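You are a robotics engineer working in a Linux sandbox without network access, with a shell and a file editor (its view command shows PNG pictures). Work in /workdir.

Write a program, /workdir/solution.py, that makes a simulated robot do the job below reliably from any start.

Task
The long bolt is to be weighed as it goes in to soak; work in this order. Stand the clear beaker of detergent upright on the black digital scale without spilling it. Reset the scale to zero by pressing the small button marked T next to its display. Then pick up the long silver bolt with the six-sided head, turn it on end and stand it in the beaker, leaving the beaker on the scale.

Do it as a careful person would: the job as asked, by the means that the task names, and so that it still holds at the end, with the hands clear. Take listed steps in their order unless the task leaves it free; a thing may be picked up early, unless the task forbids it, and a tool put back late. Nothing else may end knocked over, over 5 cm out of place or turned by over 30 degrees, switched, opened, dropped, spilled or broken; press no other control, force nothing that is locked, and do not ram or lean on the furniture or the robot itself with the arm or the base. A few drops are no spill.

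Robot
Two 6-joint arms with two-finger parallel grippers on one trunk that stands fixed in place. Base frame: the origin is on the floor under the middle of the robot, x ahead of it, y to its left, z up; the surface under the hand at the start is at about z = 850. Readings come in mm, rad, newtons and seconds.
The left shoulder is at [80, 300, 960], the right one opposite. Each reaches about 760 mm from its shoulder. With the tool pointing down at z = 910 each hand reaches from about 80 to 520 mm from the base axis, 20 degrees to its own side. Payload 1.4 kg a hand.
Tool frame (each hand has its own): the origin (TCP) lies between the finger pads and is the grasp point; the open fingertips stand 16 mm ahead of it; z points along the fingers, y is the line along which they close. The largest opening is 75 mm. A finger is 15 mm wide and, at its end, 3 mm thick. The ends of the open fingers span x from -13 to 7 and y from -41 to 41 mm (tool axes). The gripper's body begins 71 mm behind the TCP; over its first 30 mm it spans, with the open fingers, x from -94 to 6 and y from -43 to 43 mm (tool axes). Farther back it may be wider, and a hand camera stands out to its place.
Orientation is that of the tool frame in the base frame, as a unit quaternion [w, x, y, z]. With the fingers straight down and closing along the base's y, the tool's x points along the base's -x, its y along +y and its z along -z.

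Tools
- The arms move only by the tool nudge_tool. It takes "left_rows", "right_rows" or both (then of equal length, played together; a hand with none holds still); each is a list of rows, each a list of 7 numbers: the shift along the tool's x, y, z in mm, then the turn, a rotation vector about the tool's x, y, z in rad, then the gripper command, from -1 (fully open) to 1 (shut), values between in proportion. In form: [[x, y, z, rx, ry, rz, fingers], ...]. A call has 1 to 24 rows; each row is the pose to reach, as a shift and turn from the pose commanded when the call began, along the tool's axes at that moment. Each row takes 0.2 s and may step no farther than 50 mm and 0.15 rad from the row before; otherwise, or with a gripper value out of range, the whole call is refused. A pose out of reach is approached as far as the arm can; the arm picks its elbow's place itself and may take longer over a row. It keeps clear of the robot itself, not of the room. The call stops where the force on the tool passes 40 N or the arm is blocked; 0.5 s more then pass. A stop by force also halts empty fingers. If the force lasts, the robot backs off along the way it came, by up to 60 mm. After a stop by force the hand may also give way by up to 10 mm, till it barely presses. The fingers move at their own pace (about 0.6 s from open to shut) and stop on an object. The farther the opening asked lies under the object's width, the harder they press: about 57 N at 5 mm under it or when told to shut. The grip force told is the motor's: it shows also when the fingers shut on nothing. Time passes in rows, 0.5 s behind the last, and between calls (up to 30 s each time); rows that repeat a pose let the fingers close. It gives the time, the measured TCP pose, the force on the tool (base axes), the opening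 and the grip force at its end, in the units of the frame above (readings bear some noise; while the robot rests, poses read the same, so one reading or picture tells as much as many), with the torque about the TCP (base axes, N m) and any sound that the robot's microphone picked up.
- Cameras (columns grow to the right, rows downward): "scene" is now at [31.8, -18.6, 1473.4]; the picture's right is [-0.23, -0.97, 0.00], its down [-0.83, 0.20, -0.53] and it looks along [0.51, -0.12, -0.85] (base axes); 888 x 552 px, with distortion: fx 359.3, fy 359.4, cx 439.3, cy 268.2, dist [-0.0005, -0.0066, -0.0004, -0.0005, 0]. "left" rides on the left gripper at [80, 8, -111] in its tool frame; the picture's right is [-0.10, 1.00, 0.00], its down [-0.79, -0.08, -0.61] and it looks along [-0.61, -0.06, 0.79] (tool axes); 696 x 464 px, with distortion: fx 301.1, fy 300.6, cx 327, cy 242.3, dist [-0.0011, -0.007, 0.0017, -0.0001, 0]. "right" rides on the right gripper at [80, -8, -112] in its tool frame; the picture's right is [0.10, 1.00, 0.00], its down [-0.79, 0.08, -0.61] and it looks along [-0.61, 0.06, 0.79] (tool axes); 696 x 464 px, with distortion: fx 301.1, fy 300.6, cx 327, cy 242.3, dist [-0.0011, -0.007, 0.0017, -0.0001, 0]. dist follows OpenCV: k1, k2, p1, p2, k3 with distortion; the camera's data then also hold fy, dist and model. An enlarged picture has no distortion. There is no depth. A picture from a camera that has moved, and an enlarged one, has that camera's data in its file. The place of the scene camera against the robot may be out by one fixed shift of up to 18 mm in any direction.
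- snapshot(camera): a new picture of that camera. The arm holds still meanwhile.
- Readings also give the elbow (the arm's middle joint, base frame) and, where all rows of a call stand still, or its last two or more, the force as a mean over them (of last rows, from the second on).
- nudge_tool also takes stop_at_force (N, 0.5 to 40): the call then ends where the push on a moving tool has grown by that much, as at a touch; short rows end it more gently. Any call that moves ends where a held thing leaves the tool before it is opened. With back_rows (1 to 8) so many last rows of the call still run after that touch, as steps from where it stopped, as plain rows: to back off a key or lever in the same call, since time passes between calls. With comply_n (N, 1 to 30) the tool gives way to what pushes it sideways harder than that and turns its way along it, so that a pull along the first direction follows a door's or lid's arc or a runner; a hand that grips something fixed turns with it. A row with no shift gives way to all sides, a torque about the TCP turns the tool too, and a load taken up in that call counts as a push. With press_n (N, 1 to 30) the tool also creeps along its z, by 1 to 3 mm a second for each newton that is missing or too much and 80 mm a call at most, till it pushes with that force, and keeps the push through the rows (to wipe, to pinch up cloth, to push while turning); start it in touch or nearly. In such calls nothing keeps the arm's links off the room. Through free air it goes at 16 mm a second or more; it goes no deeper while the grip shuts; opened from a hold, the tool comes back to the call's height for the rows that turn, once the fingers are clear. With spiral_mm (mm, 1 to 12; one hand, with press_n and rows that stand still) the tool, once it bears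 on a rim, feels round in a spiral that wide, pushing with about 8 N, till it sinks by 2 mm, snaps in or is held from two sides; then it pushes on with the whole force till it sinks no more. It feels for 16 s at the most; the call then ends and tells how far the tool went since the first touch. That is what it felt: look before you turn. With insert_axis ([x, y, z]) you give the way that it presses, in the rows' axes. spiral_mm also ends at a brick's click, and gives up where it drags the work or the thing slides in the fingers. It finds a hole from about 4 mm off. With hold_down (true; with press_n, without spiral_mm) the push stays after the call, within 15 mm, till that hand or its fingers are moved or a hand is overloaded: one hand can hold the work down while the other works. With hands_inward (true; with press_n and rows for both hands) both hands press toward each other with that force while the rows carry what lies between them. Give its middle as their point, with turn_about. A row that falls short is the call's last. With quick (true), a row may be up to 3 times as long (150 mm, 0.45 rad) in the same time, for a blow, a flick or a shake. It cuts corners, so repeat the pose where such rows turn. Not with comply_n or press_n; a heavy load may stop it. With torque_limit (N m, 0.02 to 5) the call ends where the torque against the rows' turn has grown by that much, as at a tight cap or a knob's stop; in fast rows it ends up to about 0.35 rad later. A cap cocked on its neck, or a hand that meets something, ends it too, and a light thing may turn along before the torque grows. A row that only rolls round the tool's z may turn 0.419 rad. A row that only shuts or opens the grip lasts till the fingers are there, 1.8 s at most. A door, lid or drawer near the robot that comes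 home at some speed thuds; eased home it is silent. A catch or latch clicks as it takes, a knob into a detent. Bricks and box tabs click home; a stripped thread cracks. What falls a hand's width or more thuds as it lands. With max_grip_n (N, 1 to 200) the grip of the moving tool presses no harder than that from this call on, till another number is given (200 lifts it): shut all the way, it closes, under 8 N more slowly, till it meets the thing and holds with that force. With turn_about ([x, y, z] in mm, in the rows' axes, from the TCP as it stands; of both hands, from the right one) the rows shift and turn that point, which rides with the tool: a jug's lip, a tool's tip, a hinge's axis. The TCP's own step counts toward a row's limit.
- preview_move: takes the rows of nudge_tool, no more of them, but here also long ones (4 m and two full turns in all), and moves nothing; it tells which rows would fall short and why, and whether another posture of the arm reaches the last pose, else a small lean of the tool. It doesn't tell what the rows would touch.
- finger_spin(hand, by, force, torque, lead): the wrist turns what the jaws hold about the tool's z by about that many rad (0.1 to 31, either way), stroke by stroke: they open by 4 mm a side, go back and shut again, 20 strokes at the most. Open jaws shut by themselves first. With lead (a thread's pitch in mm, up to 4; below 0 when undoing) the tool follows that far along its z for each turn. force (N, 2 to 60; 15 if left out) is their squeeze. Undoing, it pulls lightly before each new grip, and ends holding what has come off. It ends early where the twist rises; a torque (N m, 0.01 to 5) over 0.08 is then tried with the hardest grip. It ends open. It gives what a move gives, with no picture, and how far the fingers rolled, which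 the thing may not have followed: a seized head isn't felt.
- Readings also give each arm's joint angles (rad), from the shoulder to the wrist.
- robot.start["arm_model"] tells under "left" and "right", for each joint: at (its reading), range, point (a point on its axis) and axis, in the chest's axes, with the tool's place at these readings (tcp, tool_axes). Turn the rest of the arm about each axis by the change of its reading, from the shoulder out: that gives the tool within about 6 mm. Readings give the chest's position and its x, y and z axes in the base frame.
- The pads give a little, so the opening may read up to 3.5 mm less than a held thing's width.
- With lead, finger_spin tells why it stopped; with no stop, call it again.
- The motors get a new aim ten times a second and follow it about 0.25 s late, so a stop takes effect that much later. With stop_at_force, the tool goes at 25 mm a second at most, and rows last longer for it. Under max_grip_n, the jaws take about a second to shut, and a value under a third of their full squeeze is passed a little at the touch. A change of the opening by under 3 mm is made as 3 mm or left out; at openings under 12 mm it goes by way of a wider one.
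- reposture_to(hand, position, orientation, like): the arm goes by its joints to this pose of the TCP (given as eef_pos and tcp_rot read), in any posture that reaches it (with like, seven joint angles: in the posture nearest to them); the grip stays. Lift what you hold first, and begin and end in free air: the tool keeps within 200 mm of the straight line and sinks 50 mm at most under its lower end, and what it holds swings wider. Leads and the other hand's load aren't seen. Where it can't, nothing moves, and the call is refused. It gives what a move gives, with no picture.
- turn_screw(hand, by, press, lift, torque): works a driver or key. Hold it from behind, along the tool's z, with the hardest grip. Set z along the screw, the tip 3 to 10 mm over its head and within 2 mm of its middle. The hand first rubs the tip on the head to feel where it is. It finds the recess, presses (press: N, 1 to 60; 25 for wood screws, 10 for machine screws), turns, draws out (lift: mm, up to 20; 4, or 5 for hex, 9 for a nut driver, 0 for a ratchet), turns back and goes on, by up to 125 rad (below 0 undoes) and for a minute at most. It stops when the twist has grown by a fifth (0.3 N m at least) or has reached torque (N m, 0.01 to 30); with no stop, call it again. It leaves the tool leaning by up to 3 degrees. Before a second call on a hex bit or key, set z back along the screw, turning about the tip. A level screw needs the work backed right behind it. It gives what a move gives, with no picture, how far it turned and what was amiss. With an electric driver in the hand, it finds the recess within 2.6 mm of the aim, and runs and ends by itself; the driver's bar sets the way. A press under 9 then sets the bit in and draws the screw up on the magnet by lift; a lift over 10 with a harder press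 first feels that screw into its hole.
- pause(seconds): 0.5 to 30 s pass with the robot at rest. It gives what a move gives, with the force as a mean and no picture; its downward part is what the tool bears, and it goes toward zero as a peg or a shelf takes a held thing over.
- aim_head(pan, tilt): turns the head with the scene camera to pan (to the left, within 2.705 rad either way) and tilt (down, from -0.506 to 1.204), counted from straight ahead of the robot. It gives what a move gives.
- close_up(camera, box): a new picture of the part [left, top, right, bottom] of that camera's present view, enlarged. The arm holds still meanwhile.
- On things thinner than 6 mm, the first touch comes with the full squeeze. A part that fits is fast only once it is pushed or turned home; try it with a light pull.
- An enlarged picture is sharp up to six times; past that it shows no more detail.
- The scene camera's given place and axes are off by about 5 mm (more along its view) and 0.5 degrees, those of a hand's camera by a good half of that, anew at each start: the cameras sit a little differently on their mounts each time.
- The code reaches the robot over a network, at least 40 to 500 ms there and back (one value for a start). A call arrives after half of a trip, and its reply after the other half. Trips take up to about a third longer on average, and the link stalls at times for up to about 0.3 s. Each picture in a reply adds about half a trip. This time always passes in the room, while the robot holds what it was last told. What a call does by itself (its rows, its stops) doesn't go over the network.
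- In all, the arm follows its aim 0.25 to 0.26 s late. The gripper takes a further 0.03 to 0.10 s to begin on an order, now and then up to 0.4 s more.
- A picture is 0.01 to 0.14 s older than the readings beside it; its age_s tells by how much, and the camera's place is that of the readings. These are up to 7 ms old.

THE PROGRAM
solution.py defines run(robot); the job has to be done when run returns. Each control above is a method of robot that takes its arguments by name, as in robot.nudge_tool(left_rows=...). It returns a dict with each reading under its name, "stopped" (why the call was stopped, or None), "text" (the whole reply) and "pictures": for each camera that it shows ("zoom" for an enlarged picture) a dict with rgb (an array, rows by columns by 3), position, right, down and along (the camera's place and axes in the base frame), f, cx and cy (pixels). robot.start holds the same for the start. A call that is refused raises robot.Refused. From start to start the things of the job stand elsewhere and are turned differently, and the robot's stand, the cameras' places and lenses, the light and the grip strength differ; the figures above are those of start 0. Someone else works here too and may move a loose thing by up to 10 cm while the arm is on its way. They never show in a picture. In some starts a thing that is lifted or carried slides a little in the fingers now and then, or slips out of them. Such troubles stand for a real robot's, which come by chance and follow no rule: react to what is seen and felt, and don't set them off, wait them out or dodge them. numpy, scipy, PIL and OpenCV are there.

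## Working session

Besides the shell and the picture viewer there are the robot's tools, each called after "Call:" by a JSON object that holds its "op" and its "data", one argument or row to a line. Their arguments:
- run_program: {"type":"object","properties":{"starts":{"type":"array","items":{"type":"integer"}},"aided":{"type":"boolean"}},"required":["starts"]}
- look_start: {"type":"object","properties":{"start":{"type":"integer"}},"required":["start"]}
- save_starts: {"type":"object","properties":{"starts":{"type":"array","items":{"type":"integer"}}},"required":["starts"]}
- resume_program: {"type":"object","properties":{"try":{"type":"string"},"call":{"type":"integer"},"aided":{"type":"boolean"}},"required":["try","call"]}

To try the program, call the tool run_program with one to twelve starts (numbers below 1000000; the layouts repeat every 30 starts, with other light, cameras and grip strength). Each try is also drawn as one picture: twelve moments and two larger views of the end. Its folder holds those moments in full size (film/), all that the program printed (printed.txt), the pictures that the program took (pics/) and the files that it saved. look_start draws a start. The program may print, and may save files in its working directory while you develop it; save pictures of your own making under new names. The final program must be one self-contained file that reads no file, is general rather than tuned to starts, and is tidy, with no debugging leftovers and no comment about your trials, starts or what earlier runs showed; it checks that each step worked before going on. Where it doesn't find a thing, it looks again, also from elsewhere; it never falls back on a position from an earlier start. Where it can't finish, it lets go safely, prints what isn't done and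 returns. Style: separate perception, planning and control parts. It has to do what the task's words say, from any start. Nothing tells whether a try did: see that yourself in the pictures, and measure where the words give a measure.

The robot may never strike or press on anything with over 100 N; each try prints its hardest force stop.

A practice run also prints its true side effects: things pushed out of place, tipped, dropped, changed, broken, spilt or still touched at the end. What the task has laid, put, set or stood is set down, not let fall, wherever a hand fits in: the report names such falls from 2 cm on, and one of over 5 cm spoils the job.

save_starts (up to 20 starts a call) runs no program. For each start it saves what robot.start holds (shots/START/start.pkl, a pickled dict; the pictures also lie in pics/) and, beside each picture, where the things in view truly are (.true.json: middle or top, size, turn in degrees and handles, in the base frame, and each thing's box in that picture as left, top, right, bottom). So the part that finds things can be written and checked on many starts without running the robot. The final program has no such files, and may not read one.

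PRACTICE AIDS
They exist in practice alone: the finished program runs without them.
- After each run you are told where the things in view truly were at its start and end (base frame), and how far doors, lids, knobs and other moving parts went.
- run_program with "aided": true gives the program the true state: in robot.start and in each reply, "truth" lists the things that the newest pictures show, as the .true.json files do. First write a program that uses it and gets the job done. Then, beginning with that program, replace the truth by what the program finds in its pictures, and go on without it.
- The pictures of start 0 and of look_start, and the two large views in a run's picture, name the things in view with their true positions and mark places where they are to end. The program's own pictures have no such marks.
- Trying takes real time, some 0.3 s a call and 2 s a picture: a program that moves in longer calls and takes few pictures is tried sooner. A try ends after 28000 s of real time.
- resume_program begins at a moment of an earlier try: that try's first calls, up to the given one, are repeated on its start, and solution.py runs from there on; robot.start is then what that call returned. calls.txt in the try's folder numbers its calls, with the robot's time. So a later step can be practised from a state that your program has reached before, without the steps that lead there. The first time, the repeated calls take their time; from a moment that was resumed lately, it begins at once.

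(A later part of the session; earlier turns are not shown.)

```bash
cd /workdir; ls; wc -l src/*; cat mk.sh; cat src/a_head.py src/b_percept.py
```

```text
dev
mk.sh
pics
runs
shots
solution.py
src
start0
view
  122 src/a_head.py
  533 src/b_percept.py
  135 src/c_kin.py
  209 src/d_plan.py
  277 src/e_arm.py
  287 src/f_job.py
 1563 total
#!/bin/sh
cd /workdir
cat src/a_head.py src/b_percept.py src/c_kin.py src/d_plan.py src/e_arm.py src/f_job.py > solution.py
[ "$1" = final ] || cat dev/hook.py >> solution.py
python -c "import ast;ast.parse(open('solution.py').read())" && python -m pyflakes solution.py 2>/dev/null
"""Stand the beaker on the scale, tare the scale, then stand the long bolt in the beaker.

Lengths are in mm and angles in rad, in the robot's base frame unless said otherwise.
Parts: geometry, perception (pictures to places), planning (places to poses), control (arms,
cameras and the steps of the job).
"""
import itertools
from dataclasses import dataclass, replace

import cv2
import numpy as np
from scipy import ndimage
from scipy.optimize import least_squares
from scipy.spatial import cKDTree
from scipy.spatial.transform import Rotation

# The bench and its studded mat.
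BENCH = 850.0
WORK_AREA = (230.0, 900.0, -470.0, 480.0)       # x from, x to, y from, y to
STUD_PITCH = np.array([26.7, 27.0])
STUD_RADIUS = 10.1

# The beaker.
BEAKER_HEIGHT = 95.0
BEAKER_RADIUS = 34.0
BEAKER_FLOOR = 3.0
LIQUID_RADIUS = 34.0
LIQUID_SPAN = (1.5, 19.0)                       # above the beaker's foot

# The scale.
SCALE_HEIGHT = 18.0
SCALE_SPAN = np.array([[-128.0, -85.0], [92.0, 85.0]])      # depth and width from the pan's middle
DISPLAY_SIZE = np.array([60.0, 22.0])
BUTTON_ASIDE = 55.0                             # from the display's middle
BUTTON_RISE = 3.0
PAN_BEHIND = 104.0                              # from the display's middle
PAN_HALF = np.array([70.0, 73.0])               # depth, width

# The bolt.
BOLT_LENGTH = 124.0
BOLT_RADIUS = 4.0
BOLT_HEAD_RADIUS = 7.0
BOLT_HEAD_HEIGHT = 5.5
BOLT_AXIS_HEIGHT = 5.0

# The hand, in the tool frame.
FINGER_CORNERS = np.array([[5.0, 0.0, 16.0], [-4.0, 0.0, 16.0]])
FINGER_APEX = np.array([5.5, 40.1, 16.0])       # of the open finger, as the hand camera sees it
CAMERA_CORNERS = np.array([[101.0, 0.0, -133.0], [90.0, 0.0, -103.0]])
HAND_HULL = np.array([*itertools.product((-94, -44, 6), (-43, 0, 43), (-71, -110)),
                      *itertools.product((-85, -44, 0), (-40, 40), (-170,)),
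                      *itertools.product((55, 95), (-30, 30), (-105, -135))], float)
FULL_OPENING = 75.0

UP = np.array([0.0, 0.0, 1.0])
UPRIGHT = [np.eye(3)]


# ---------------------------------------------------------------------------------------------
# Geometry
# ---------------------------------------------------------------------------------------------

def norm(v):
    return float(np.linalg.norm(v))


def unit(v):
    return np.asarray(v, float) / norm(v)


def level(v):
    """The horizontal part of a vector."""
    return np.array([v[0], v[1], 0.0])


def at_height(point, z):
    return np.array([point[0], point[1], z])


def heading(angle):
    return np.array([np.cos(angle), np.sin(angle), 0.0])


def bearing(v):
    return float(np.arctan2(v[1], v[0]))


def wrap(angle):
    return (angle + np.pi) % (2 * np.pi) - np.pi


def turn(rotation_vector):
    return Rotation.from_rotvec(rotation_vector).as_matrix()


def rotvec(matrix):
    return Rotation.from_matrix(matrix).as_rotvec()


def attitude(yaw, pitch):
    """Tool axes with the fingers closing horizontally, raised by pitch from straight down."""
    return turn([0, 0, yaw]) @ turn([0, np.pi - pitch, 0])


@dataclass
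class Pose:
    pos: np.ndarray
    rot: np.ndarray

    def shifted(self, shift):
        return Pose(self.pos + shift, self.rot)

    def to_base(self, points):
        return self.pos + np.asarray(points) @ self.rot.T

    def to_local(self, points):
        return (np.asarray(points) - self.pos) @ self.rot

    def toward(self, other, share):
        swing = turn(share * rotvec(other.rot @ self.rot.T))
        return Pose(self.pos + share * (other.pos - self.pos), swing @ self.rot)


# ---------------------------------------------------------------------------------------------
# Perception
# ---------------------------------------------------------------------------------------------

@dataclass
class View:
    """A picture with its camera's pose (axes: right, down, along) and lens."""
    rgb: np.ndarray
    pose: Pose
    focal: np.ndarray
    centre: np.ndarray
    dist: np.ndarray

    @staticmethod
    def of(picture):
        axes = np.array([picture['right'], picture['down'], picture['along']], float).T
        return View(np.asarray(picture['rgb'], np.float32),
                    Pose(np.array(picture['position'], float), turn(rotvec(axes))),
                    np.array([picture['f'], picture.get('fy', picture['f'])]),
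                    np.array([picture['cx'], picture['cy']]),
                    np.array(picture.get('dist', np.zeros(5)), float))

    @property
    def size(self):
        return np.array(self.rgb.shape[1::-1])

    def project(self, points):
        """Pixels of points; those behind the camera land far outside the picture."""
        local = self.pose.to_local(points)
        depth = local[..., 2:]
        xy = np.where(depth > 1.0, local[..., :2] / np.maximum(depth, 1.0), 9.0)
        r2 = np.minimum((xy ** 2).sum(-1, keepdims=True), 3.0)
        k1, k2, p1, p2 = self.dist[:4]
        skew = np.array([p2, p1])
        xy = xy * (1 + k1 * r2 + k2 * r2 ** 2 + 2 * (xy @ skew)[..., None]) + r2 * skew
        return xy * self.focal + self.centre

    def rays(self, pixels):
        plain = (np.reshape(pixels, (-1, 1, 2)) - self.centre) / self.focal
        xy = cv2.undistortPoints(plain, np.eye(3), self.dist).reshape(-1, 2)
        return np.c_[xy, np.ones(len(xy))] @ self.pose.rot.T

    def on_level(self, pixels, z):
        rays = self.rays(pixels)
        return self.pose.pos + rays * ((z - self.pose.pos[2]) / rays[:, 2:])

    def shows(self, pixels):
        return np.all((pixels >= 1) & (pixels <= self.size - 2), axis=-1)

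    def rescaled(self, point, factor):
        """The point on the same line of sight, factor times as far away."""
        return self.pose.pos + factor * (point - self.pose.pos)


class Patch:
    """A view resampled on a flat rectangle: rows run along one axis, columns along the other."""

    def __init__(self, view, middle, half, step, axes=np.eye(3)[:2]):
        self.middle, self.step, self.axes = np.asarray(middle, float), step, np.asarray(axes)
        self.half = np.round(np.broadcast_to(half, 2) / step).astype(int)
        cells = np.moveaxis(np.indices(2 * self.half + 1), 0, -1)
        pixels = view.project(self.point(cells)).astype(np.float32)
        self.seen = view.shows(pixels)
        rgb = view.rgb
        shrink = norm(np.diff(view.project(self.point([self.half, self.half + 1])), axis=0))
        if 2.5 < shrink < 20:
            rgb = cv2.GaussianBlur(rgb, (0, 0), shrink / 4)
        self.rgb = cv2.remap(rgb, pixels, None, cv2.INTER_LINEAR, borderMode=cv2.BORDER_REPLICATE)
        self.grey = self.rgb.mean(2)
        self.white = self.rgb.min(2)        # high on bare metal, low on wood and other colours

    @staticmethod
    def of_work_area(view, z, step):
        x0, x1, y0, y1 = WORK_AREA
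        return Patch(view, [(x0 + x1) / 2, (y0 + y1) / 2, z], [(x1 - x0) / 2, (y1 - y0) / 2], step)

    def point(self, cells):
        return self.middle + ((np.asarray(cells) - self.half) * self.step) @ self.axes


def disc(radius):
    rows, columns = np.ogrid[-int(radius):int(radius) + 1, -int(radius):int(radius) + 1]
    return (rows ** 2 + columns ** 2 <= radius ** 2).astype(np.uint8)


def sample(image, pixels):
    """The values of an image at pixels (column, row)."""
    return ndimage.map_coordinates(image.T, np.moveaxis(pixels, -1, 0), order=1, mode='nearest')


def blobs(mask, smallest):
    """The cells (row, column) of each connected part of a mask with enough of them."""
    labels, _ = ndimage.label(mask, np.ones((3, 3)))
    found = []
    for number, box in enumerate(ndimage.find_objects(labels), 1):
        cells = np.argwhere(labels[box] == number)
        if len(cells) >= smallest:
            found.append(cells + [box[0].start, box[1].start])
    return found


def summits(score, spacing, least):
    """Cells of the local maxima of a score that exceed least, highest first."""
    cells = np.argwhere((score == ndimage.maximum_filter(score, spacing)) & (score > least))
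    return sorted(map(tuple, cells), key=lambda cell: -score[cell])


# --- Calibration: the mat's studs tell how a camera really lies, the fingers how it is mounted.

def find_studs(view, middle, half):
    """Pixels of the middles of the studs round a place on the mat."""
    patch = Patch(view, at_height(middle, BENCH), half, 0.8)
    shade = cv2.GaussianBlur(np.log(patch.grey + 10), (0, 0), 0.8)
    edge = cv2.Sobel(shade, cv2.CV_32F, 0, 1) + 1j * cv2.Sobel(shade, cv2.CV_32F, 1, 0)
    strength = np.abs(edge) + 1e-6
    cap = np.percentile(strength[patch.seen], 85) if patch.seen.any() else 0.0
    edge = (edge / strength) ** 2 * np.minimum(strength, cap) * patch.seen
    rows, columns = np.mgrid[-18:19, -18:19]
    offset = rows + 1j * columns
    ring = np.exp(-(np.abs(offset) - STUD_RADIUS / patch.step) ** 2 / 4.5 + 2j * np.angle(offset))
    score = sum(cv2.filter2D(part(edge).astype(np.float32), -1, part(ring))
                for part in (np.real, np.imag))
    peaks = (score == cv2.dilate(score, disc(10))) & (score > 0.4 * score.max())
    cells = np.argwhere(peaks & ndimage.binary_erosion(patch.seen, iterations=10)).astype(float)
    for axis, step in enumerate(np.eye(2)):
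        before, here, after = (score[tuple((cells + k * step).round().astype(int).T)]
                               for k in (-1, 0, 1))
        cells[:, axis] += np.clip((before - after) / (2 * (before + after) - 4 * here - 1e-6),
                                  -0.49, 0.49)
    return view.project(patch.point(cells))


def grid_phase(places, mat_heading):
    """Mean phasor of places against the stud grid, per grid axis; its size is 1 on a true grid."""
    along = places @ turn([0, 0, mat_heading])[:, :2]
    return np.exp(2j * np.pi * along / STUD_PITCH).mean(-2)


def find_mat_heading(view, middle):
    """The turn of the stud grid; one within the camera's own error counts as none."""
    studs = find_studs(view, middle, 110)
    if len(studs) < 20:
        return None
    places = view.on_level(studs, BENCH)
    angle = max(np.radians(np.arange(-45, 45, 0.1)),
                key=lambda angle: np.abs(grid_phase(places, angle)).sum())
    return angle if abs(angle) > np.radians(2.5) else 0.0


def level_camera(view, middle, half, mat_heading, tilt, rise):
    """The turn and the rise of the camera (up to about tilt and rise) that square the stud grid."""
    studs = find_studs(view, middle, half)
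    if len(studs) < 25:
        return None
    rays = view.rays(studs)

    def places(change):
        turned = rays @ turn(change[:3]).T
        return turned * ((BENCH - view.pose.pos[2] - change[3]) / turned[:, 2:])

    tilts = np.linspace(-tilt, tilt, 9)
    change = np.array(max(itertools.product(tilts, tilts, tilts, np.linspace(-rise, rise, 7)),
                          key=lambda c: np.abs(grid_phase(places(c), mat_heading)).sum()))
    change = np.r_[change, np.angle(grid_phase(places(change), mat_heading)) / (2 * np.pi)]

    def misfit(c):
        steps = places(c) @ turn([0, 0, mat_heading])[:, :2] / STUD_PITCH - c[4:]
        return (steps - np.round(steps)) * STUD_PITCH

    for softness in (2.5, 0.7):
        change = least_squares(lambda c: misfit(c).ravel(), change, loss='cauchy', f_scale=softness,
                               x_scale=[0.01, 0.01, 0.01, 2, 0.05, 0.05]).x
    agree = np.linalg.norm(misfit(change), axis=1) < 1.5
    if agree.sum() < max(25, 0.45 * len(studs)) or abs(change[3]) > 1.5 * rise:
        return None
    return turn(change[:3]), float(change[3])


def find_mount_error(view, tool):
    """How far the hand camera sits from its given place (tool axes), from the open fingertips
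    seen dark against a bright background."""
    grey = cv2.GaussianBlur(view.rgb.mean(2), (0, 0), 1.0)
    dark = grey < 0.55 * np.median(grey[:len(grey) // 3])
    grain = view.focal[0] / 150.0
    lines, sides = [], []
    for apex in (FINGER_APEX, FINGER_APEX * [1, -1, 1]):
        expected = view.project(tool.to_base(apex))
        window = np.abs(np.moveaxis(np.indices(dark.shape), 0, -1) - expected[::-1]).max(-1)
        fingers = blobs(dark & (window < 14 * grain), 15 * grain ** 2)
        if len(fingers) != 1:
            return None
        top = fingers[0][:, 0].min()
        column = fingers[0][fingers[0][:, 0] <= top + 0.6 * grain, 1].mean()
        ray = unit(view.rays([column, top])[0] @ tool.rot)
        across = np.eye(3) - np.outer(ray, ray)
        lines.append(across)
        sides.append(across @ (apex - tool.to_local(view.pose.pos)))
    error = np.linalg.lstsq(np.vstack(lines), np.concatenate(sides), rcond=None)[0]
    return error if norm(error) < 12 else None


# --- The beaker is found by its blue detergent. Its place is the middle of its foot.

def blueness(rgb):
    logs = np.log(rgb + 12)
    return logs[..., 2] - (logs[..., 0] + logs[..., 1]) / 2


def search_beakers(view):
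    """Roughly where the lines of sight through round blue things meet the bench, best first."""
    patch = Patch.of_work_area(view, BENCH + np.mean(LIQUID_SPAN), 2.0)
    blue = cv2.morphologyEx(cv2.GaussianBlur(blueness(patch.rgb), (0, 0), 0.8), cv2.MORPH_CLOSE,
                            disc(5))
    blue = np.clip(blue - np.median(blue[patch.seen]), 0, 0.35) * patch.seen
    core, around = (cv2.filter2D(blue, -1, disc(r) / disc(r).sum()) for r in (14, 32))
    return [at_height(patch.point(cell), BENCH) for cell in summits(core - around, 40, 0.04)[:4]]


def liquid_outline(view, beaker):
    """Points round the blue body as a view shows it, from the foot. Seen flat, its surface
    mirrors the room, so that only its near wall is blue."""
    sight = beaker.to_local(view.pose.pos)
    flat = unit(view.pose.pos - beaker.pos)[2] < 0.45
    near = np.arccos(LIQUID_RADIUS / max(norm(level(sight)), 1.1 * LIQUID_RADIUS))
    upper = np.linspace(near, -near if flat else 2 * np.pi - near, 20)
    angles = bearing(sight) + np.r_[np.linspace(-near, near, 28), [near] * 8, upper, [-near] * 8]
    ring = LIQUID_RADIUS * np.array([heading(angle) for angle in angles]) @ beaker.rot.T
    (floor, surface), axis = LIQUID_SPAN, beaker.rot[:, 2]
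    depths = np.maximum(surface - floor - ring[:, 2] / axis[2], 2.0)
    wall = np.linspace(0, 1, 10)[1:-1]
    return ring + np.outer(floor + depths * np.r_[[0] * 28, wall, [1] * 20, wall[::-1]], axis)


def fit_beaker(view, guess, freedom, leans=UPRIGHT):
    """The beaker's pose from the outline of the detergent. Its foot is sought round a guess, up
    to as far as each of the vectors in freedom leads, either way; its lean is one of leans."""
< truncated lines 382-387 >
...ne = liquid_outline(view, Pose(guess, lean))
        pixels = view.project(guess + outline)
        tangents = np.roll(pixels, -1, 0) - np.roll(pixels, 1, 0)
        inward = tangents[:, ::-1] * [1, -1] / np.linalg.norm(tangents, axis=1, keepdims=True)
        inward *= np.sign(((pixels.mean(0) - pixels) * inward).sum())
        spans = np.linalg.norm(freedom, axis=1)
        axes, foot, best = np.array(freedom) / spans[:, None], guess, []
        for step, blue in blues.items():
            steps = np.meshgrid(*(np.arange(-span, span + step / 2, step) for span in spans))
            feet = foot + np.stack(steps, -1).reshape(-1, len(axes)) @ axes
            pixels = view.project(feet[:, None] + outline)
            probe = (step + 0.5) * grain * inward
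            contrast = sample(blue, pixels + probe) - sample(blue, pixels - probe)
            shown = view.shows(pixels)
            scores = (np.tanh(contrast / 0.12) * shown).sum(1) / np.maximum(shown.sum(1), 32)
            foot, spans = feet[scores.argmax()], np.full(len(axes), 2.8)
            best.append(scores.max())
        return best, Pose(foot, lean)

    best, beaker = max(map(fit, leans),         # a lean has to fit clearly better than none
                       key=lambda found: sum(found[0]) - 0.14 * (found[1].rot[2, 2] < 0.99))
    return beaker if max(best) > 0.35 else None


def possible_leans(scale, foot):
    """A beaker that has slipped from the fingers may have come to lean on the scale's edge."""
    if not scale.covers(foot, 1.5 * BEAKER_RADIUS) or scale.covers(foot, -20):
        return UPRIGHT
    away = bearing(foot - scale.pan_point(*np.clip(scale.on_pan(foot), *(0.75 * SCALE_SPAN))))
    return UPRIGHT + [turn(np.radians(tilt) * heading(away + np.radians(aside)))
                      for tilt, aside in itertools.product(range(16, 29, 4), range(15, 166, 15))]


# --- The scale is found by its bright display and the T beside it.

@dataclass
class Scale:
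    display: np.ndarray
    button: np.ndarray      # middle of its top
    right: np.ndarray       # along the display, toward the button
    zero: bool = None       # whether it reads zero, if that is known

    @property
    def back(self):
        return np.cross(self.right, -UP)

    @property
    def pan(self):
        return self.display + PAN_BEHIND * self.back

    def on_pan(self, point):
        """Depth and width coordinates of a point from the middle of the pan."""
        return (point - self.pan) @ np.array([self.back, self.right]).T

    def pan_point(self, depth, width):
        return self.pan + depth * self.back + width * self.right

    def carries(self, foot):
        """Whether a beaker with its foot there stands on the pan."""
        return bool(np.all(np.abs(self.on_pan(foot)) < PAN_HALF - BEAKER_RADIUS + 8))

    def covers(self, points, margin=0.0):
        """Whether points lie over the scale, or within margin of it."""
        places, (low, high) = self.on_pan(points), SCALE_SPAN
        return np.all((places > low - margin) & (places < high + margin), axis=-1)

    def supported(self, view, point):
        """A point that was taken to rest on the bench, raised along its line of sight onto the
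        scale if that is where the line ends."""
        raised = view.on_level(view.project(point), point[2] + SCALE_HEIGHT)[0]
        return raised if self.covers(raised) else point


def display_outlines(patch):
    """Middle and long axis of each bright rectangle that is shaped like the display."""
    grey = cv2.GaussianBlur(patch.grey, (0, 0), 0.6)
    ground = np.median(grey[patch.seen])
    brightest = cv2.dilate(grey, np.ones((int(16 / patch.step),) * 2))
    bright = (grey > (ground + brightest) / 2) & (brightest > 1.5 * ground) & patch.seen
    for cells in blobs(bright, 0.4 * DISPLAY_SIZE.prod() / patch.step ** 2):
        middle, sides, angle = cv2.minAreaRect(cells.astype(np.float32))
        sides = (np.array(sides) + 0.5) * patch.step
        angle = np.radians(angle) + (np.pi / 2 if sides[1] > sides[0] else 0)
        filled = len(cells) * patch.step ** 2 / sides.prod()
        if np.all(np.abs(np.sort(sides)[::-1] / DISPLAY_SIZE - 1) < 0.25) and filled > 0.55:
            yield patch.point(middle), heading(angle)[:2] @ patch.axes


def find_t_mark(view, expected, right, blurred=False):
    """The middle of the white T on the dark button near an expected place. In a blurred view,
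    any bright spot of its size will do."""
    patch = Patch(view, expected, 14, 0.2, [np.cross(UP, right), right])
    grey = cv2.GaussianBlur(patch.grey, (0, 0), 1.0)
    ground, top = np.median(grey), grey.max()
    if top < 1.4 * ground:
        return None
    for cells in sorted(blobs(grey > (ground + top) / 2, 150), key=len, reverse=True):
        low, high = cells.min(0), cells.max(0)
        span, middle = (high - low) * patch.step, (low + high) / 2
        if np.all((span > 4) & (span < 12)) and patch.seen[tuple(cells.T)].all():
            stem = cells[cells[:, 0] < middle[0], 1]
            if blurred or np.abs(stem - middle[1]).max() * patch.step < 0.3 * span[1]:
                return patch.point(middle)
    return None


def find_scale(view, near, free_height=False, blurred=False):
    """The scale whose display lies near a point. With free_height its distance comes from its
    apparent size, else its display is taken to lie as high as that point."""
    patch = Patch(view, near, 90, 0.3)
    if patch.seen.mean() < 0.05:
        return None
    for display, axis in display_outlines(patch):
        for right in (axis, -axis):
            expected = display + BUTTON_ASIDE * right + BUTTON_RISE * UP
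            button = find_t_mark(view, expected, right, blurred)
            if button is None:
                continue
            apart = level(button - display)
            factor = BUTTON_ASIDE / norm(apart) if free_height else 1.0
            return Scale(view.rescaled(display, factor), view.rescaled(button, factor), right)
    return None


def reads_zero(view, scale):
    """Whether the display shows just a 0 before its unit; None if it cannot be read."""
    patch = Patch(view, scale.display, DISPLAY_SIZE[::-1] / 2 - 1.2, 0.15,
                  [-scale.back, scale.right])
    paper, ink = np.percentile(patch.grey, [70, 1])
    written = patch.grey < (paper + ink) / 2
    glyphs = sorted(blobs(written, 8 / patch.step ** 2), key=lambda cells: cells[:, 1].mean())
    if len(glyphs) < 2 or ink > 0.7 * paper or not patch.seen.all():
        return None
    digit = np.zeros(written.shape, bool)
    digit[tuple(glyphs[0].T)] = True
    holes = blobs(ndimage.binary_fill_holes(digit) & ~digit, 20)
    return bool(len(glyphs) == 2 and len(holes) == 1
                and np.ptp(holes[0][:, 0]) > 0.5 * np.ptp(glyphs[0][:, 0]))


# --- The bolt is found as a bright bar of its own width and length.

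@dataclass
class Bolt:
    head: np.ndarray        # the two ends of its axis
    tip: np.ndarray

    @property
    def middle(self):
        return (self.head + self.tip) / 2

    @property
    def axis(self):
        return unit(self.tip - self.head)


def search_bolts(patch):
    """Middles and directions of the most bolt-like bars in a patch, best first."""
    shade = np.log(patch.white + 10)
    shade = cv2.morphologyEx(shade, cv2.MORPH_TOPHAT, disc(9 / patch.step))
    shade = np.minimum(cv2.morphologyEx(shade, cv2.MORPH_OPEN, disc(1.6 / patch.step)), 0.6)
    shade = (shade * patch.seen).astype(np.float32)
    size = int(0.7 * BOLT_LENGTH / patch.step)
    cells = np.moveaxis(np.mgrid[-size:size + 1, -size:size + 1], 0, -1) * patch.step
    best, best_angle = np.zeros(shade.shape), np.zeros(shade.shape)
    for angle in np.arange(0, np.pi, np.pi / 60):
        along = np.abs(cells @ heading(angle)[:2])
        across = np.abs(cells @ heading(angle + np.pi / 2)[:2])
        bar = (along < BOLT_LENGTH / 2) & (across < BOLT_RADIUS - 1)
        sides = (along < BOLT_LENGTH / 2) & (across > 7) & (across < 14)
        beyond = (along > BOLT_LENGTH / 2 + 3) & (along < BOLT_LENGTH / 2 + 20) & (across < 4)
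        kernel = bar / bar.sum() - sides / sides.sum() - 0.5 * beyond / beyond.sum()
        score = cv2.filter2D(shade, -1, kernel, borderType=cv2.BORDER_CONSTANT)
        best_angle[score > best] = angle
        best = np.maximum(best, score)
    peaks = summits(best, int(50 / patch.step), 0.15)[:6]
    return [(patch.point(cell), heading(best_angle[cell])[:2] @ patch.axes) for cell in peaks]


def fit_bolt(view, middle, axis, scale):
    """The ends of a bolt that lies about there, on the bench or the scale or across its edge.
    None if that bar is not as long as the bolt or does not stand out all along."""
    step = 0.3
    for _ in range(2):
        patch = Patch(view, middle, [BOLT_LENGTH / 2 + 30, 20], step, [axis, np.cross(UP, axis)])
        radius = BOLT_RADIUS / abs(unit(np.cross(axis, middle - view.pose.pos)) @ patch.axes[1])
        shade = np.log(cv2.GaussianBlur(patch.white, (0, 0), 1.0) + 10)
        shade = np.minimum(shade - np.median(shade, axis=1, keepdims=True), 0.5)
        rows = np.arange(-40, 41, 5) / step + patch.half[0]
        ridge = cv2.blur(shade, (int(2 * radius / step), int(5 / step)))
        columns = ridge[rows.astype(int)].argmax(1)
        line = least_squares(lambda c: np.polyval(c, rows - patch.half[0]) - columns,
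                             [0.0, np.median(columns)], loss='cauchy', f_scale=3.0).x
        middle = patch.point([patch.half[0], line[1]])
        axis = unit(np.array([1.0, line[0]]) @ patch.axes)
    across = np.abs(np.arange(shade.shape[1]) - line[1]) * step / radius
    core = shade[:, across < 0.7].mean(1)
    flank = shade[:, (across > 1.15) & (across < 1.6)].mean(1)
    glow = np.median(core[rows.astype(int)])
    if glow < 0.32:
        return None
    total = np.cumsum(np.minimum(core, 0.7 * glow) - 0.35 * glow)
    first = int(total[:patch.half[0]].argmin())
    last = int(total[patch.half[0]:].argmax()) + patch.half[0]
    standing_out = np.percentile((core - flank)[first:last + 1], 30)
    if standing_out < 0.36 or not patch.seen[[first, last]].all():
        return None
    ends = [scale.supported(view, patch.point([row, line[1]])) for row in (first, last)]
    head = int(8 / step)
    if flank[last - head:last].mean() > flank[first:first + head].mean():
        ends.reverse()
    for end, radius in zip(ends, (BOLT_HEAD_RADIUS, BOLT_RADIUS)):
        end += unit(middle - end) * (0.5 + radius * jut(view, end, axis))
    return Bolt(*ends) if abs(norm(ends[1] - ends[0]) - BOLT_LENGTH) < 9 else None


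def jut(view, end, axis):
    """How far an end face, seen aslant, seems to reach along the axis, per mm of its radius."""
    sight = end - view.pose.pos
    return abs(sight @ axis) / norm(np.cross(sight, axis))


def sample_bar(view, image, first, last, count, offsets):
    """Values of an image at points along each segment, for each offset to its side as seen."""
    side = np.cross(last - first, first - view.pose.pos)
    side = (side / np.linalg.norm(side, axis=-1, keepdims=True))[..., None, :]
    points = np.linspace(first, last, count, axis=-2)
    return [sample(image, view.project(points + offset * side)) for offset in offsets]


def track_bolt(view, bolt):
    """A lying bolt near where it is expected, by the two edges of its shank. Against the glare of
    the mat it may be darker than the ground."""
    logs = np.log(cv2.GaussianBlur(view.rgb, (0, 0), 0.8) + 10)
    images = logs.mean(2), 4 * (logs[..., 0] - logs[..., 2])
    offsets = np.outer([1, -1], [BOLT_RADIUS - 1.3, BOLT_RADIUS + 1.3]).ravel()

    def edges(first, last, count):
        """Above 0 where both edges show, below 0 on the bare mat, 0 outside the picture."""
        bars = np.array([sample_bar(view, image, first, last, count, offsets) for image in images])
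        steps = np.linalg.norm(bars[:, 0::2] - bars[:, 1::2], axis=0)
        shown = view.shows(view.project(np.linspace(first, last, count, axis=-2)))
        return (np.tanh(steps / 0.3).mean(0) - 0.65) * shown

    side = np.cross(UP, bolt.axis)
    aside, askew = (grid.reshape(-1, 1) for grid in np.mgrid[-20:20.1:0.5, -5:5.1:0.5])
    heads, tips = bolt.head + (aside - askew) * side, bolt.tip + (aside + askew) * side
    best = edges(heads, tips, 42).mean(-1).argmax()
    line, reach = Bolt(heads[best], tips[best]), 24
    along = edges(line.head - reach * line.axis, line.tip + reach * line.axis,
                  int(BOLT_LENGTH) + 2 * reach + 1)
    behind_head = (line.head - view.pose.pos) @ line.axis > 0
    hidden = int(BOLT_HEAD_HEIGHT + behind_head * BOLT_RADIUS * jut(view, line.head, line.axis))
    fits = np.convolve(along[hidden:], np.ones(int(BOLT_LENGTH) - hidden), 'valid') / BOLT_LENGTH
    shift = (fits.argmax() - reach) * line.axis
    return Bolt(line.head + shift, line.tip + shift) if fits.max() > 0.07 else None


def bar_contrast(view, first, last, count):
    """How much brighter than both its sides a bolt-wide bar is, at points along each segment."""
    pixel = norm(np.reshape(first, (-1, 3)).mean(0) - view.pose.pos) / view.focal[0]
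    grey = cv2.morphologyEx(view.rgb.mean(2), cv2.MORPH_OPEN, disc(2.2 / pixel))    # no lettering
    shade = np.log(cv2.GaussianBlur(grey, (0, 0), 0.8 / pixel) + 10)
    values = sample_bar(view, shade, first, last, count, (-2, 2, -7.5, 7.5))
    return np.clip(np.minimum(*values[:2]) - np.maximum(*values[2:]), -0.1, 0.6)


def find_held_bolt(view, tool, pinch):
    """The bolt that hangs from a point between the fingers, all in the tool frame."""
    angles, offsets = np.meshgrid(np.radians(np.arange(-45, 60)), np.arange(-12.0, 13))
    axes = np.c_[np.cos(angles.ravel()), np.zeros(angles.size), np.sin(angles.ravel())]
    roots = pinch + np.outer(offsets, [0, 0, 1])
    score = bar_contrast(view, tool.to_base(roots + 25 * axes), tool.to_base(roots + 88 * axes),
                         16).mean(-1)
    if score.max() < 0.15:
        return None
    best = score > 0.93 * score.max()
    root, axis = roots[best].mean(0), unit(axes[best].mean(0))
    along = bar_contrast(view, *tool.to_base([root + 40 * axis, root + 140 * axis]), 101)
    tip = root + (40 - BOLT_RADIUS + np.cumsum(along - 0.35 * score.max()).argmax()) * axis
    return Bolt(tip - BOLT_LENGTH * axis, tip)


def bolt_in_beaker(view, foot):
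    """Whether a bright bar rises from the beaker's floor through its mouth."""
    grid = np.array([[x, y, 0.0] for x, y in itertools.product(np.arange(-30, 31, 4), repeat=2)
                     if np.hypot(x, y) < BEAKER_RADIUS - 2])
    tips = foot + np.repeat(grid, len(grid), 0) + BEAKER_FLOOR * UP
    axes = foot + np.tile(grid, (len(grid), 1)) + BEAKER_HEIGHT * UP - tips
    axes /= np.linalg.norm(axes, axis=1, keepdims=True)
    return bool(bar_contrast(view, tips + 25 * axes, tips + 105 * axes, 12).mean(-1).max() > 0.18)
```

```bash
cd /workdir; cat src/f_job.py; sed -n 252,270p src/b_percept.py
```

```text
class Job:
    """The steps of the job, and what is known of how things stand."""

    def __init__(self, robot):
        self.head = Head(robot)
        self.arms = {side: Arm(robot, side) for side in ('left', 'right')}
        self.kins = {side: arm.kin for side, arm in self.arms.items()}
        self.uncalibrated = list(self.arms.values())
        self.scale = self.beaker = None
        self.placed = self.tared = self.done = False

    def missing(self):
        steps = [(self.placed, 'standing the beaker on the scale'),
                 (self.tared, 'zeroing the scale'),
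                 (self.done, 'standing the bolt in the beaker')]
        return [name for finished, name in steps if not finished]

    def clear_hands(self):
        for arm in self.arms.values():
            if arm.pose.pos[2] < BENCH + 70:
                arm.shift(45 * UP)
            arm.opening = FULL_OPENING
            arm.park()

    def calibrate(self):
        self.head.calibrate()
        self.scale = self.head.locate_scale(self.scale)
        while self.uncalibrated:
            arm, scale = self.uncalibrated[0], self.scale
            arm.calibrate_camera()
            learnt = any(arm.calibrate_joints(scale, self.head.mat_heading, arm.outward * aside)
                         for aside in (0.0, -0.35, 0.35))
            arm.park()
            self.scale = self.head.locate_scale(scale)
            need(learnt and norm(self.scale.button - scale.button) < 5,
                 f'the {arm.side} hand could not take its bearings')
            self.uncalibrated.pop(0)

    def survey(self):
        """With the hands out of the way, see how far the job has got."""
        self.clear_hands()
        if self.uncalibrated:
            self.calibrate()
        self.beaker = self.head.locate_beaker(self.scale)
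        if not self.head.hidden(self.scale.button, self.beaker):
            before, self.scale = self.scale, self.head.locate_scale(self.scale)
            if norm(self.scale.pan - before.pan) > 10:
                self.beaker = self.head.locate_beaker(self.scale)
        self.placed = self.scale.carries(self.beaker)
        self.tared = self.tared and self.placed
        self.done = self.tared and self.bolt_stands()

    def work(self):
        """Do the steps that are missing, in their order, and check each before the next."""
        self.survey()
        if not self.placed:
            self.move_beaker()
            self.survey()
            need(self.placed, 'the beaker does not stand on the pan')
        if not self.tared:
            self.press_tare()
            self.survey()
            need(self.tared, 'the beaker no longer stands on the pan')
        if not self.done:
            self.move_bolt()
            self.survey()
            need(self.done, 'the bolt does not stand in the beaker')

    # --- The beaker

    def move_beaker(self):
        carry = need(plan_carry(self.kins, self.beaker, self.scale),
                     'no arm reaches both the beaker and the pan')
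        arm = self.arms[carry.side]
        beaker = self.close_in_on_beaker(arm, carry.pitch)
        try:
            arm.move(beaker_hold(arm.kin, beaker.pos, carry.pitch, axis=beaker.rot[:, 2]),
                     step=8.0, within=4.0)
            arm.grip(0.0, force=25)
            need(self.holds_beaker(arm), 'the fingers missed the beaker')
            held = Pose(arm.pose.to_local(beaker.pos), arm.pose.rot.T @ beaker.rot)
            try:
                self.carry_beaker(arm, held, carry.pitch,
                                  self.scale.pan_point(carry.depth, carry.width))
            except Trouble:
                if self.holds_beaker(arm) and not arm.dropped:
                    self.carry_beaker(arm, held, carry.pitch, beaker.pos)
                raise
        finally:
            self.release_beaker(arm)

    @staticmethod
    def sight_beaker(arm, foot, freedom, leans):
        return fit_beaker(arm.look(square(foot + 10 * UP, 70)), foot, freedom, leans)

    @staticmethod
    def holds_beaker(arm):
        return arm.squeeze > 5 and abs(arm.width - 2 * BEAKER_RADIUS) < 7

    def close_in_on_beaker(self, arm, pitch):
        """Line the open hand up before the beaker by sight. Tells how the beaker stands."""
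        leans = possible_leans(self.scale, self.beaker)
        arm.travel(beaker_lookout(arm.kin, self.beaker))
        beaker = need(self.sight_beaker(arm, self.beaker, np.diag([30, 30, 12]), leans),
                      'the beaker is no longer where it was')
        need(norm(level(beaker.pos - self.beaker)) < 25, 'the beaker has been moved')
        for _ in range(4):
            foot = beaker.pos
            arm.move(beaker_hold(arm.kin, foot, pitch, back=STAND_OFF, axis=beaker.rot[:, 2]),
                     within=3.0)
            seen = need(self.sight_beaker(arm, foot, [20 * arm.pose.rot[:, 1], 12 * UP], leans),
                        'the beaker is no longer where it was')
            need(norm(level(seen.pos - foot)) < 16, 'the beaker has been moved')
            beaker = seen.shifted((foot[2] - seen.pos[2]) / 2 * UP)
            if abs(arm.pose.to_local(beaker.to_base(GRIP_HEIGHT * UP))[1]) < 2.0:
                break
        return beaker

    def carry_beaker(self, arm, held, pitch, spot):
        """Take the beaker, whose pose in the tool frame is held, to a spot and set it down.
        Stage by stage, the hand camera checks where it sits in the fingers."""
        def pose_for(foot):
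            rot = attitude(arm.kin.azimuth(foot), pitch)
            dip = BEAKER_RADIUS * norm(level(rot @ held.rot[:, 2]))
            return Pose(foot + dip * UP - rot @ held.pos, rot)

        height = self.scale.pan[2] + CARRY_HEIGHT
        start = at_height(arm.pose.to_base(held.pos), height)
        stages = int(np.ceil(norm(level(spot - start)) / 90))
        for stage in np.linspace(start, at_height(spot, height), stages + 1):
            arm.move(pose_for(stage), step=12.0, within=6.0)
            need(self.holds_beaker(arm), 'the beaker has left the fingers')
            foot = arm.pose.to_base(held.pos)
            seen = self.sight_beaker(arm, foot, [24 * UP], [arm.pose.rot @ held.rot])
            if seen is not None and norm(seen.pos - foot) > 5:
                held = replace(held, pos=arm.pose.to_local(seen.pos) * [1, 0, 1])
                arm.settle(pose_for(stage), 6.0)
        arm.settle(pose_for(at_height(spot, height)), 4.0)
        arm.feel(pose_for(spot), early=14.0, ease=True)

    def release_beaker(self, arm):
        """Open and back off. Fingers that have shut over the beaker may reach into its mouth,
        where opening would lift it, so they rise first."""
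        if arm.opening == 0 and not self.holds_beaker(arm):
            arm.grip(0.0, force=25)
            if not self.holds_beaker(arm):
                arm.opening = min(arm.width + 6, FULL_OPENING)
                arm.shift(45 * UP)
        arm.grip(FULL_OPENING)
        arm.shift(-(STAND_OFF + 10) * unit(level(arm.pose.rot[:, 2])) + 12 * UP)

    # --- The tare button

    def press_tare(self):
        side, pitch = need(plan_press(self.kins, self.scale, self.beaker),
                           'no arm reaches the tare button')
        arm, scale = self.arms[side], self.scale

        def look_from(height):
            arm.move(button_touch(arm.kin, scale.button, pitch).shifted(height * UP), within=2.5)
            view = arm.look(square(scale.display + 25 * scale.right, 70))
            seen = need(find_scale(view, scale.display, free_height=True),
                        'the hand camera lost sight of the scale')
            return replace(seen, zero=reads_zero(view, seen))

        arm.grip(0.0, force=20)
        arm.travel(button_touch(arm.kin, scale.button, pitch).shifted(50 * UP))
        scale = look_from(50)
        for push in (14.0, 18.0, 22.0):
            scale = look_from(20)
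            touch = button_touch(arm.kin, scale.button, pitch)
            arm.settle(touch.shifted(20 * UP), 2.5)
            arm.feel(touch, push=push)
            scale = look_from(50)
            if scale.zero:
                self.tared = True
                return
        raise Trouble('the scale does not read zero after the press')

    # --- The bolt

    def move_bolt(self):
        bolt, pinch = self.ready_bolt()
        arm = self.arms[pinch.side]
        bolt = self.take_bolt(pinch, bolt)
        try:
            self.insert_bolt(arm, pinch.held(bolt))
        except Trouble:
            if arm.width > BOLT_RADIUS / 2:
                self.lay_bolt(pinch, bolt)
            raise

    def ready_bolt(self):
        """The bolt and a pinch under its head. If it lies awkwardly, it is laid round first."""
        for _ in range(3):
            bolt = self.head.locate_bolt(self.scale)
            setting = (self.kins, bolt, self.scale, self.beaker)
            pinch = plan_neck_pinch(*setting, dearest=5.0)
            if pinch is not None:
                return bolt, pinch
            relay = plan_relay(*setting, self.head.bare_mat(bolt))
            if relay is None:
                pinch = plan_neck_pinch(*setting, dearest=np.inf)
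                return bolt, need(pinch, 'no hand can take the bolt')
            pinch, place = relay
            self.take_bolt(pinch, bolt)
            self.lay_bolt(pinch, place)
            self.clear_hands()
        raise Trouble('the bolt does not stay as it is laid')

    def take_bolt(self, pinch, bolt):
        """Pinch the bolt and lift it. Tells where it lay."""
        arm = self.arms[pinch.side]
        arm.travel(pinch.lookout(bolt))
        for _ in range(2):
            seen = need(track_bolt(arm.look(), bolt), 'the bolt is no longer where it was')
            need(norm(seen.middle - bolt.middle) < 20, 'the bolt has been moved')
            bolt, pose = seen, pinch.pose(seen)
            arm.opening = PINCH_OPENING
            arm.move(pose.shifted(22 * UP), within=3.0)
        need(bool(arm.feel(pose) < 8), 'the fingers landed on something')
        arm.grip(0.0)
        if not BOLT_RADIUS / 2 < arm.width < 2 * BOLT_HEAD_RADIUS + 1:
            arm.grip(PINCH_OPENING)
            raise Trouble('the fingers missed the bolt')
        arm.move(pose.shifted(45 * UP), step=10.0)
        return bolt

    def lay_bolt(self, pinch, place):
        arm, pose = self.arms[pinch.side], pinch.pose(place)
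        held = pinch.held(place)
        arm.travel(pose.shifted(30 * UP), floor=BENCH + 30, step=25.0, load=(held.head, held.tip))
        arm.feel(pose, ease=True)
        arm.grip(PINCH_OPENING)
        arm.shift(45 * UP)

    def insert_bolt(self, arm, held):
        kin, load = arm.kin, (held.head, held.tip)
        insertion = need(plan_insertion(kin, held, self.beaker)[1], 'the beaker is out of reach')
        yaw = kin.azimuth(self.beaker)
        show = Pose(kin.outpost(yaw, 400, insertion.hover.pos[2]),
                    turn([0, 0, -0.35 * arm.outward]) @ insertion.hover.rot)
        arm.travel(show, floor=BENCH + 45, step=25.0, load=load)
        view = self.head.look(square(arm.pose.to_base(held.middle), 100))
        held = need(find_held_bolt(view, arm.pose, PINCH_POINT), 'the bolt is not seen in the hand')
        need(norm(held.tip - PINCH_POINT) > BEAKER_HEIGHT - 8,
             'the bolt is held too near its middle')
        insertion = need(plan_insertion(kin, held, self.beaker)[1], 'the bolt is held askew')
        arm.move(insertion.hover.shifted(8 * UP))
        arm.settle(insertion.hover, 5.0)
        way = unit(insertion.seated.pos - insertion.hover.pos)
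        arm.move(insertion.seated.shifted(-22 * way), step=10.0)
        arm.feel(insertion.seated, way, early=14.0, ease=True)
        self.release_bolt(arm, held)

    @staticmethod
    def release_bolt(arm, held):
        """Let go of the bolt that stands in the beaker. The fingers open wide only once they are
        clear of the rim, and leave backward, since rising they could lift the bolt by its head."""
        fingers, tip = arm.pose.to_base([FINGER_CORNERS[0], held.tip])
        rise = tip[2] - BEAKER_FLOOR + BEAKER_HEIGHT + 11 - fingers[2]
        arm.grip(PINCH_OPENING)
        arm.settle(arm.pose.shifted(max(rise, 0) * UP), 3.5)
        arm.grip(FULL_OPENING)
        arm.shift(-80 * unit(level(arm.pose.rot[:, 2])) + 15 * UP)

    def bolt_stands(self):
        """Whether the scale feels the bolt and the camera sees it in the beaker."""
        return not self.scale.zero and bolt_in_beaker(
            self.head.look(square(self.beaker + 50 * UP, 100)), self.beaker)


def run(robot):
    job = Job(robot)
    for _ in range(ATTEMPTS):
        try:
            job.work()
            return
        except (Trouble, robot.Refused) as trouble:
            print(f'Looking again: {trouble}.')
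    try:
        job.clear_hands()
    except Trouble as trouble:
        print(f'The hands are not clear: {trouble}.')
    print('Not done: ' + ', '.join(job.missing()) + '.')
            feet = foot + np.stack(steps, -1).reshape(-1, len(axes)) @ axes
            pixels = view.project(feet[:, None] + outline)
            probe = (step + 0.5) * grain * inward
            contrast = sample(blue, pixels + probe) - sample(blue, pixels - probe)
            shown = view.shows(pixels)
            scores = (np.tanh(contrast / 0.12) * shown).sum(1) / np.maximum(shown.sum(1), 32)
            foot, spans = feet[scores.argmax()], np.full(len(axes), 2.8)
            best.append(scores.max())
        return best, Pose(foot, lean)

    best, beaker = max(map(fit, leans),         # a lean has to fit clearly better than none
                       key=lambda found: sum(found[0]) - 0.14 * (found[1].rot[2, 2] < 0.99))
    return beaker if max(best) > 0.35 else None


def possible_leans(scale, foot):
    """A beaker that has slipped from the fingers may have come to lean on the scale's edge."""
    if not scale.covers(foot, 1.5 * BEAKER_RADIUS) or scale.covers(foot, -20):
        return UPRIGHT
```

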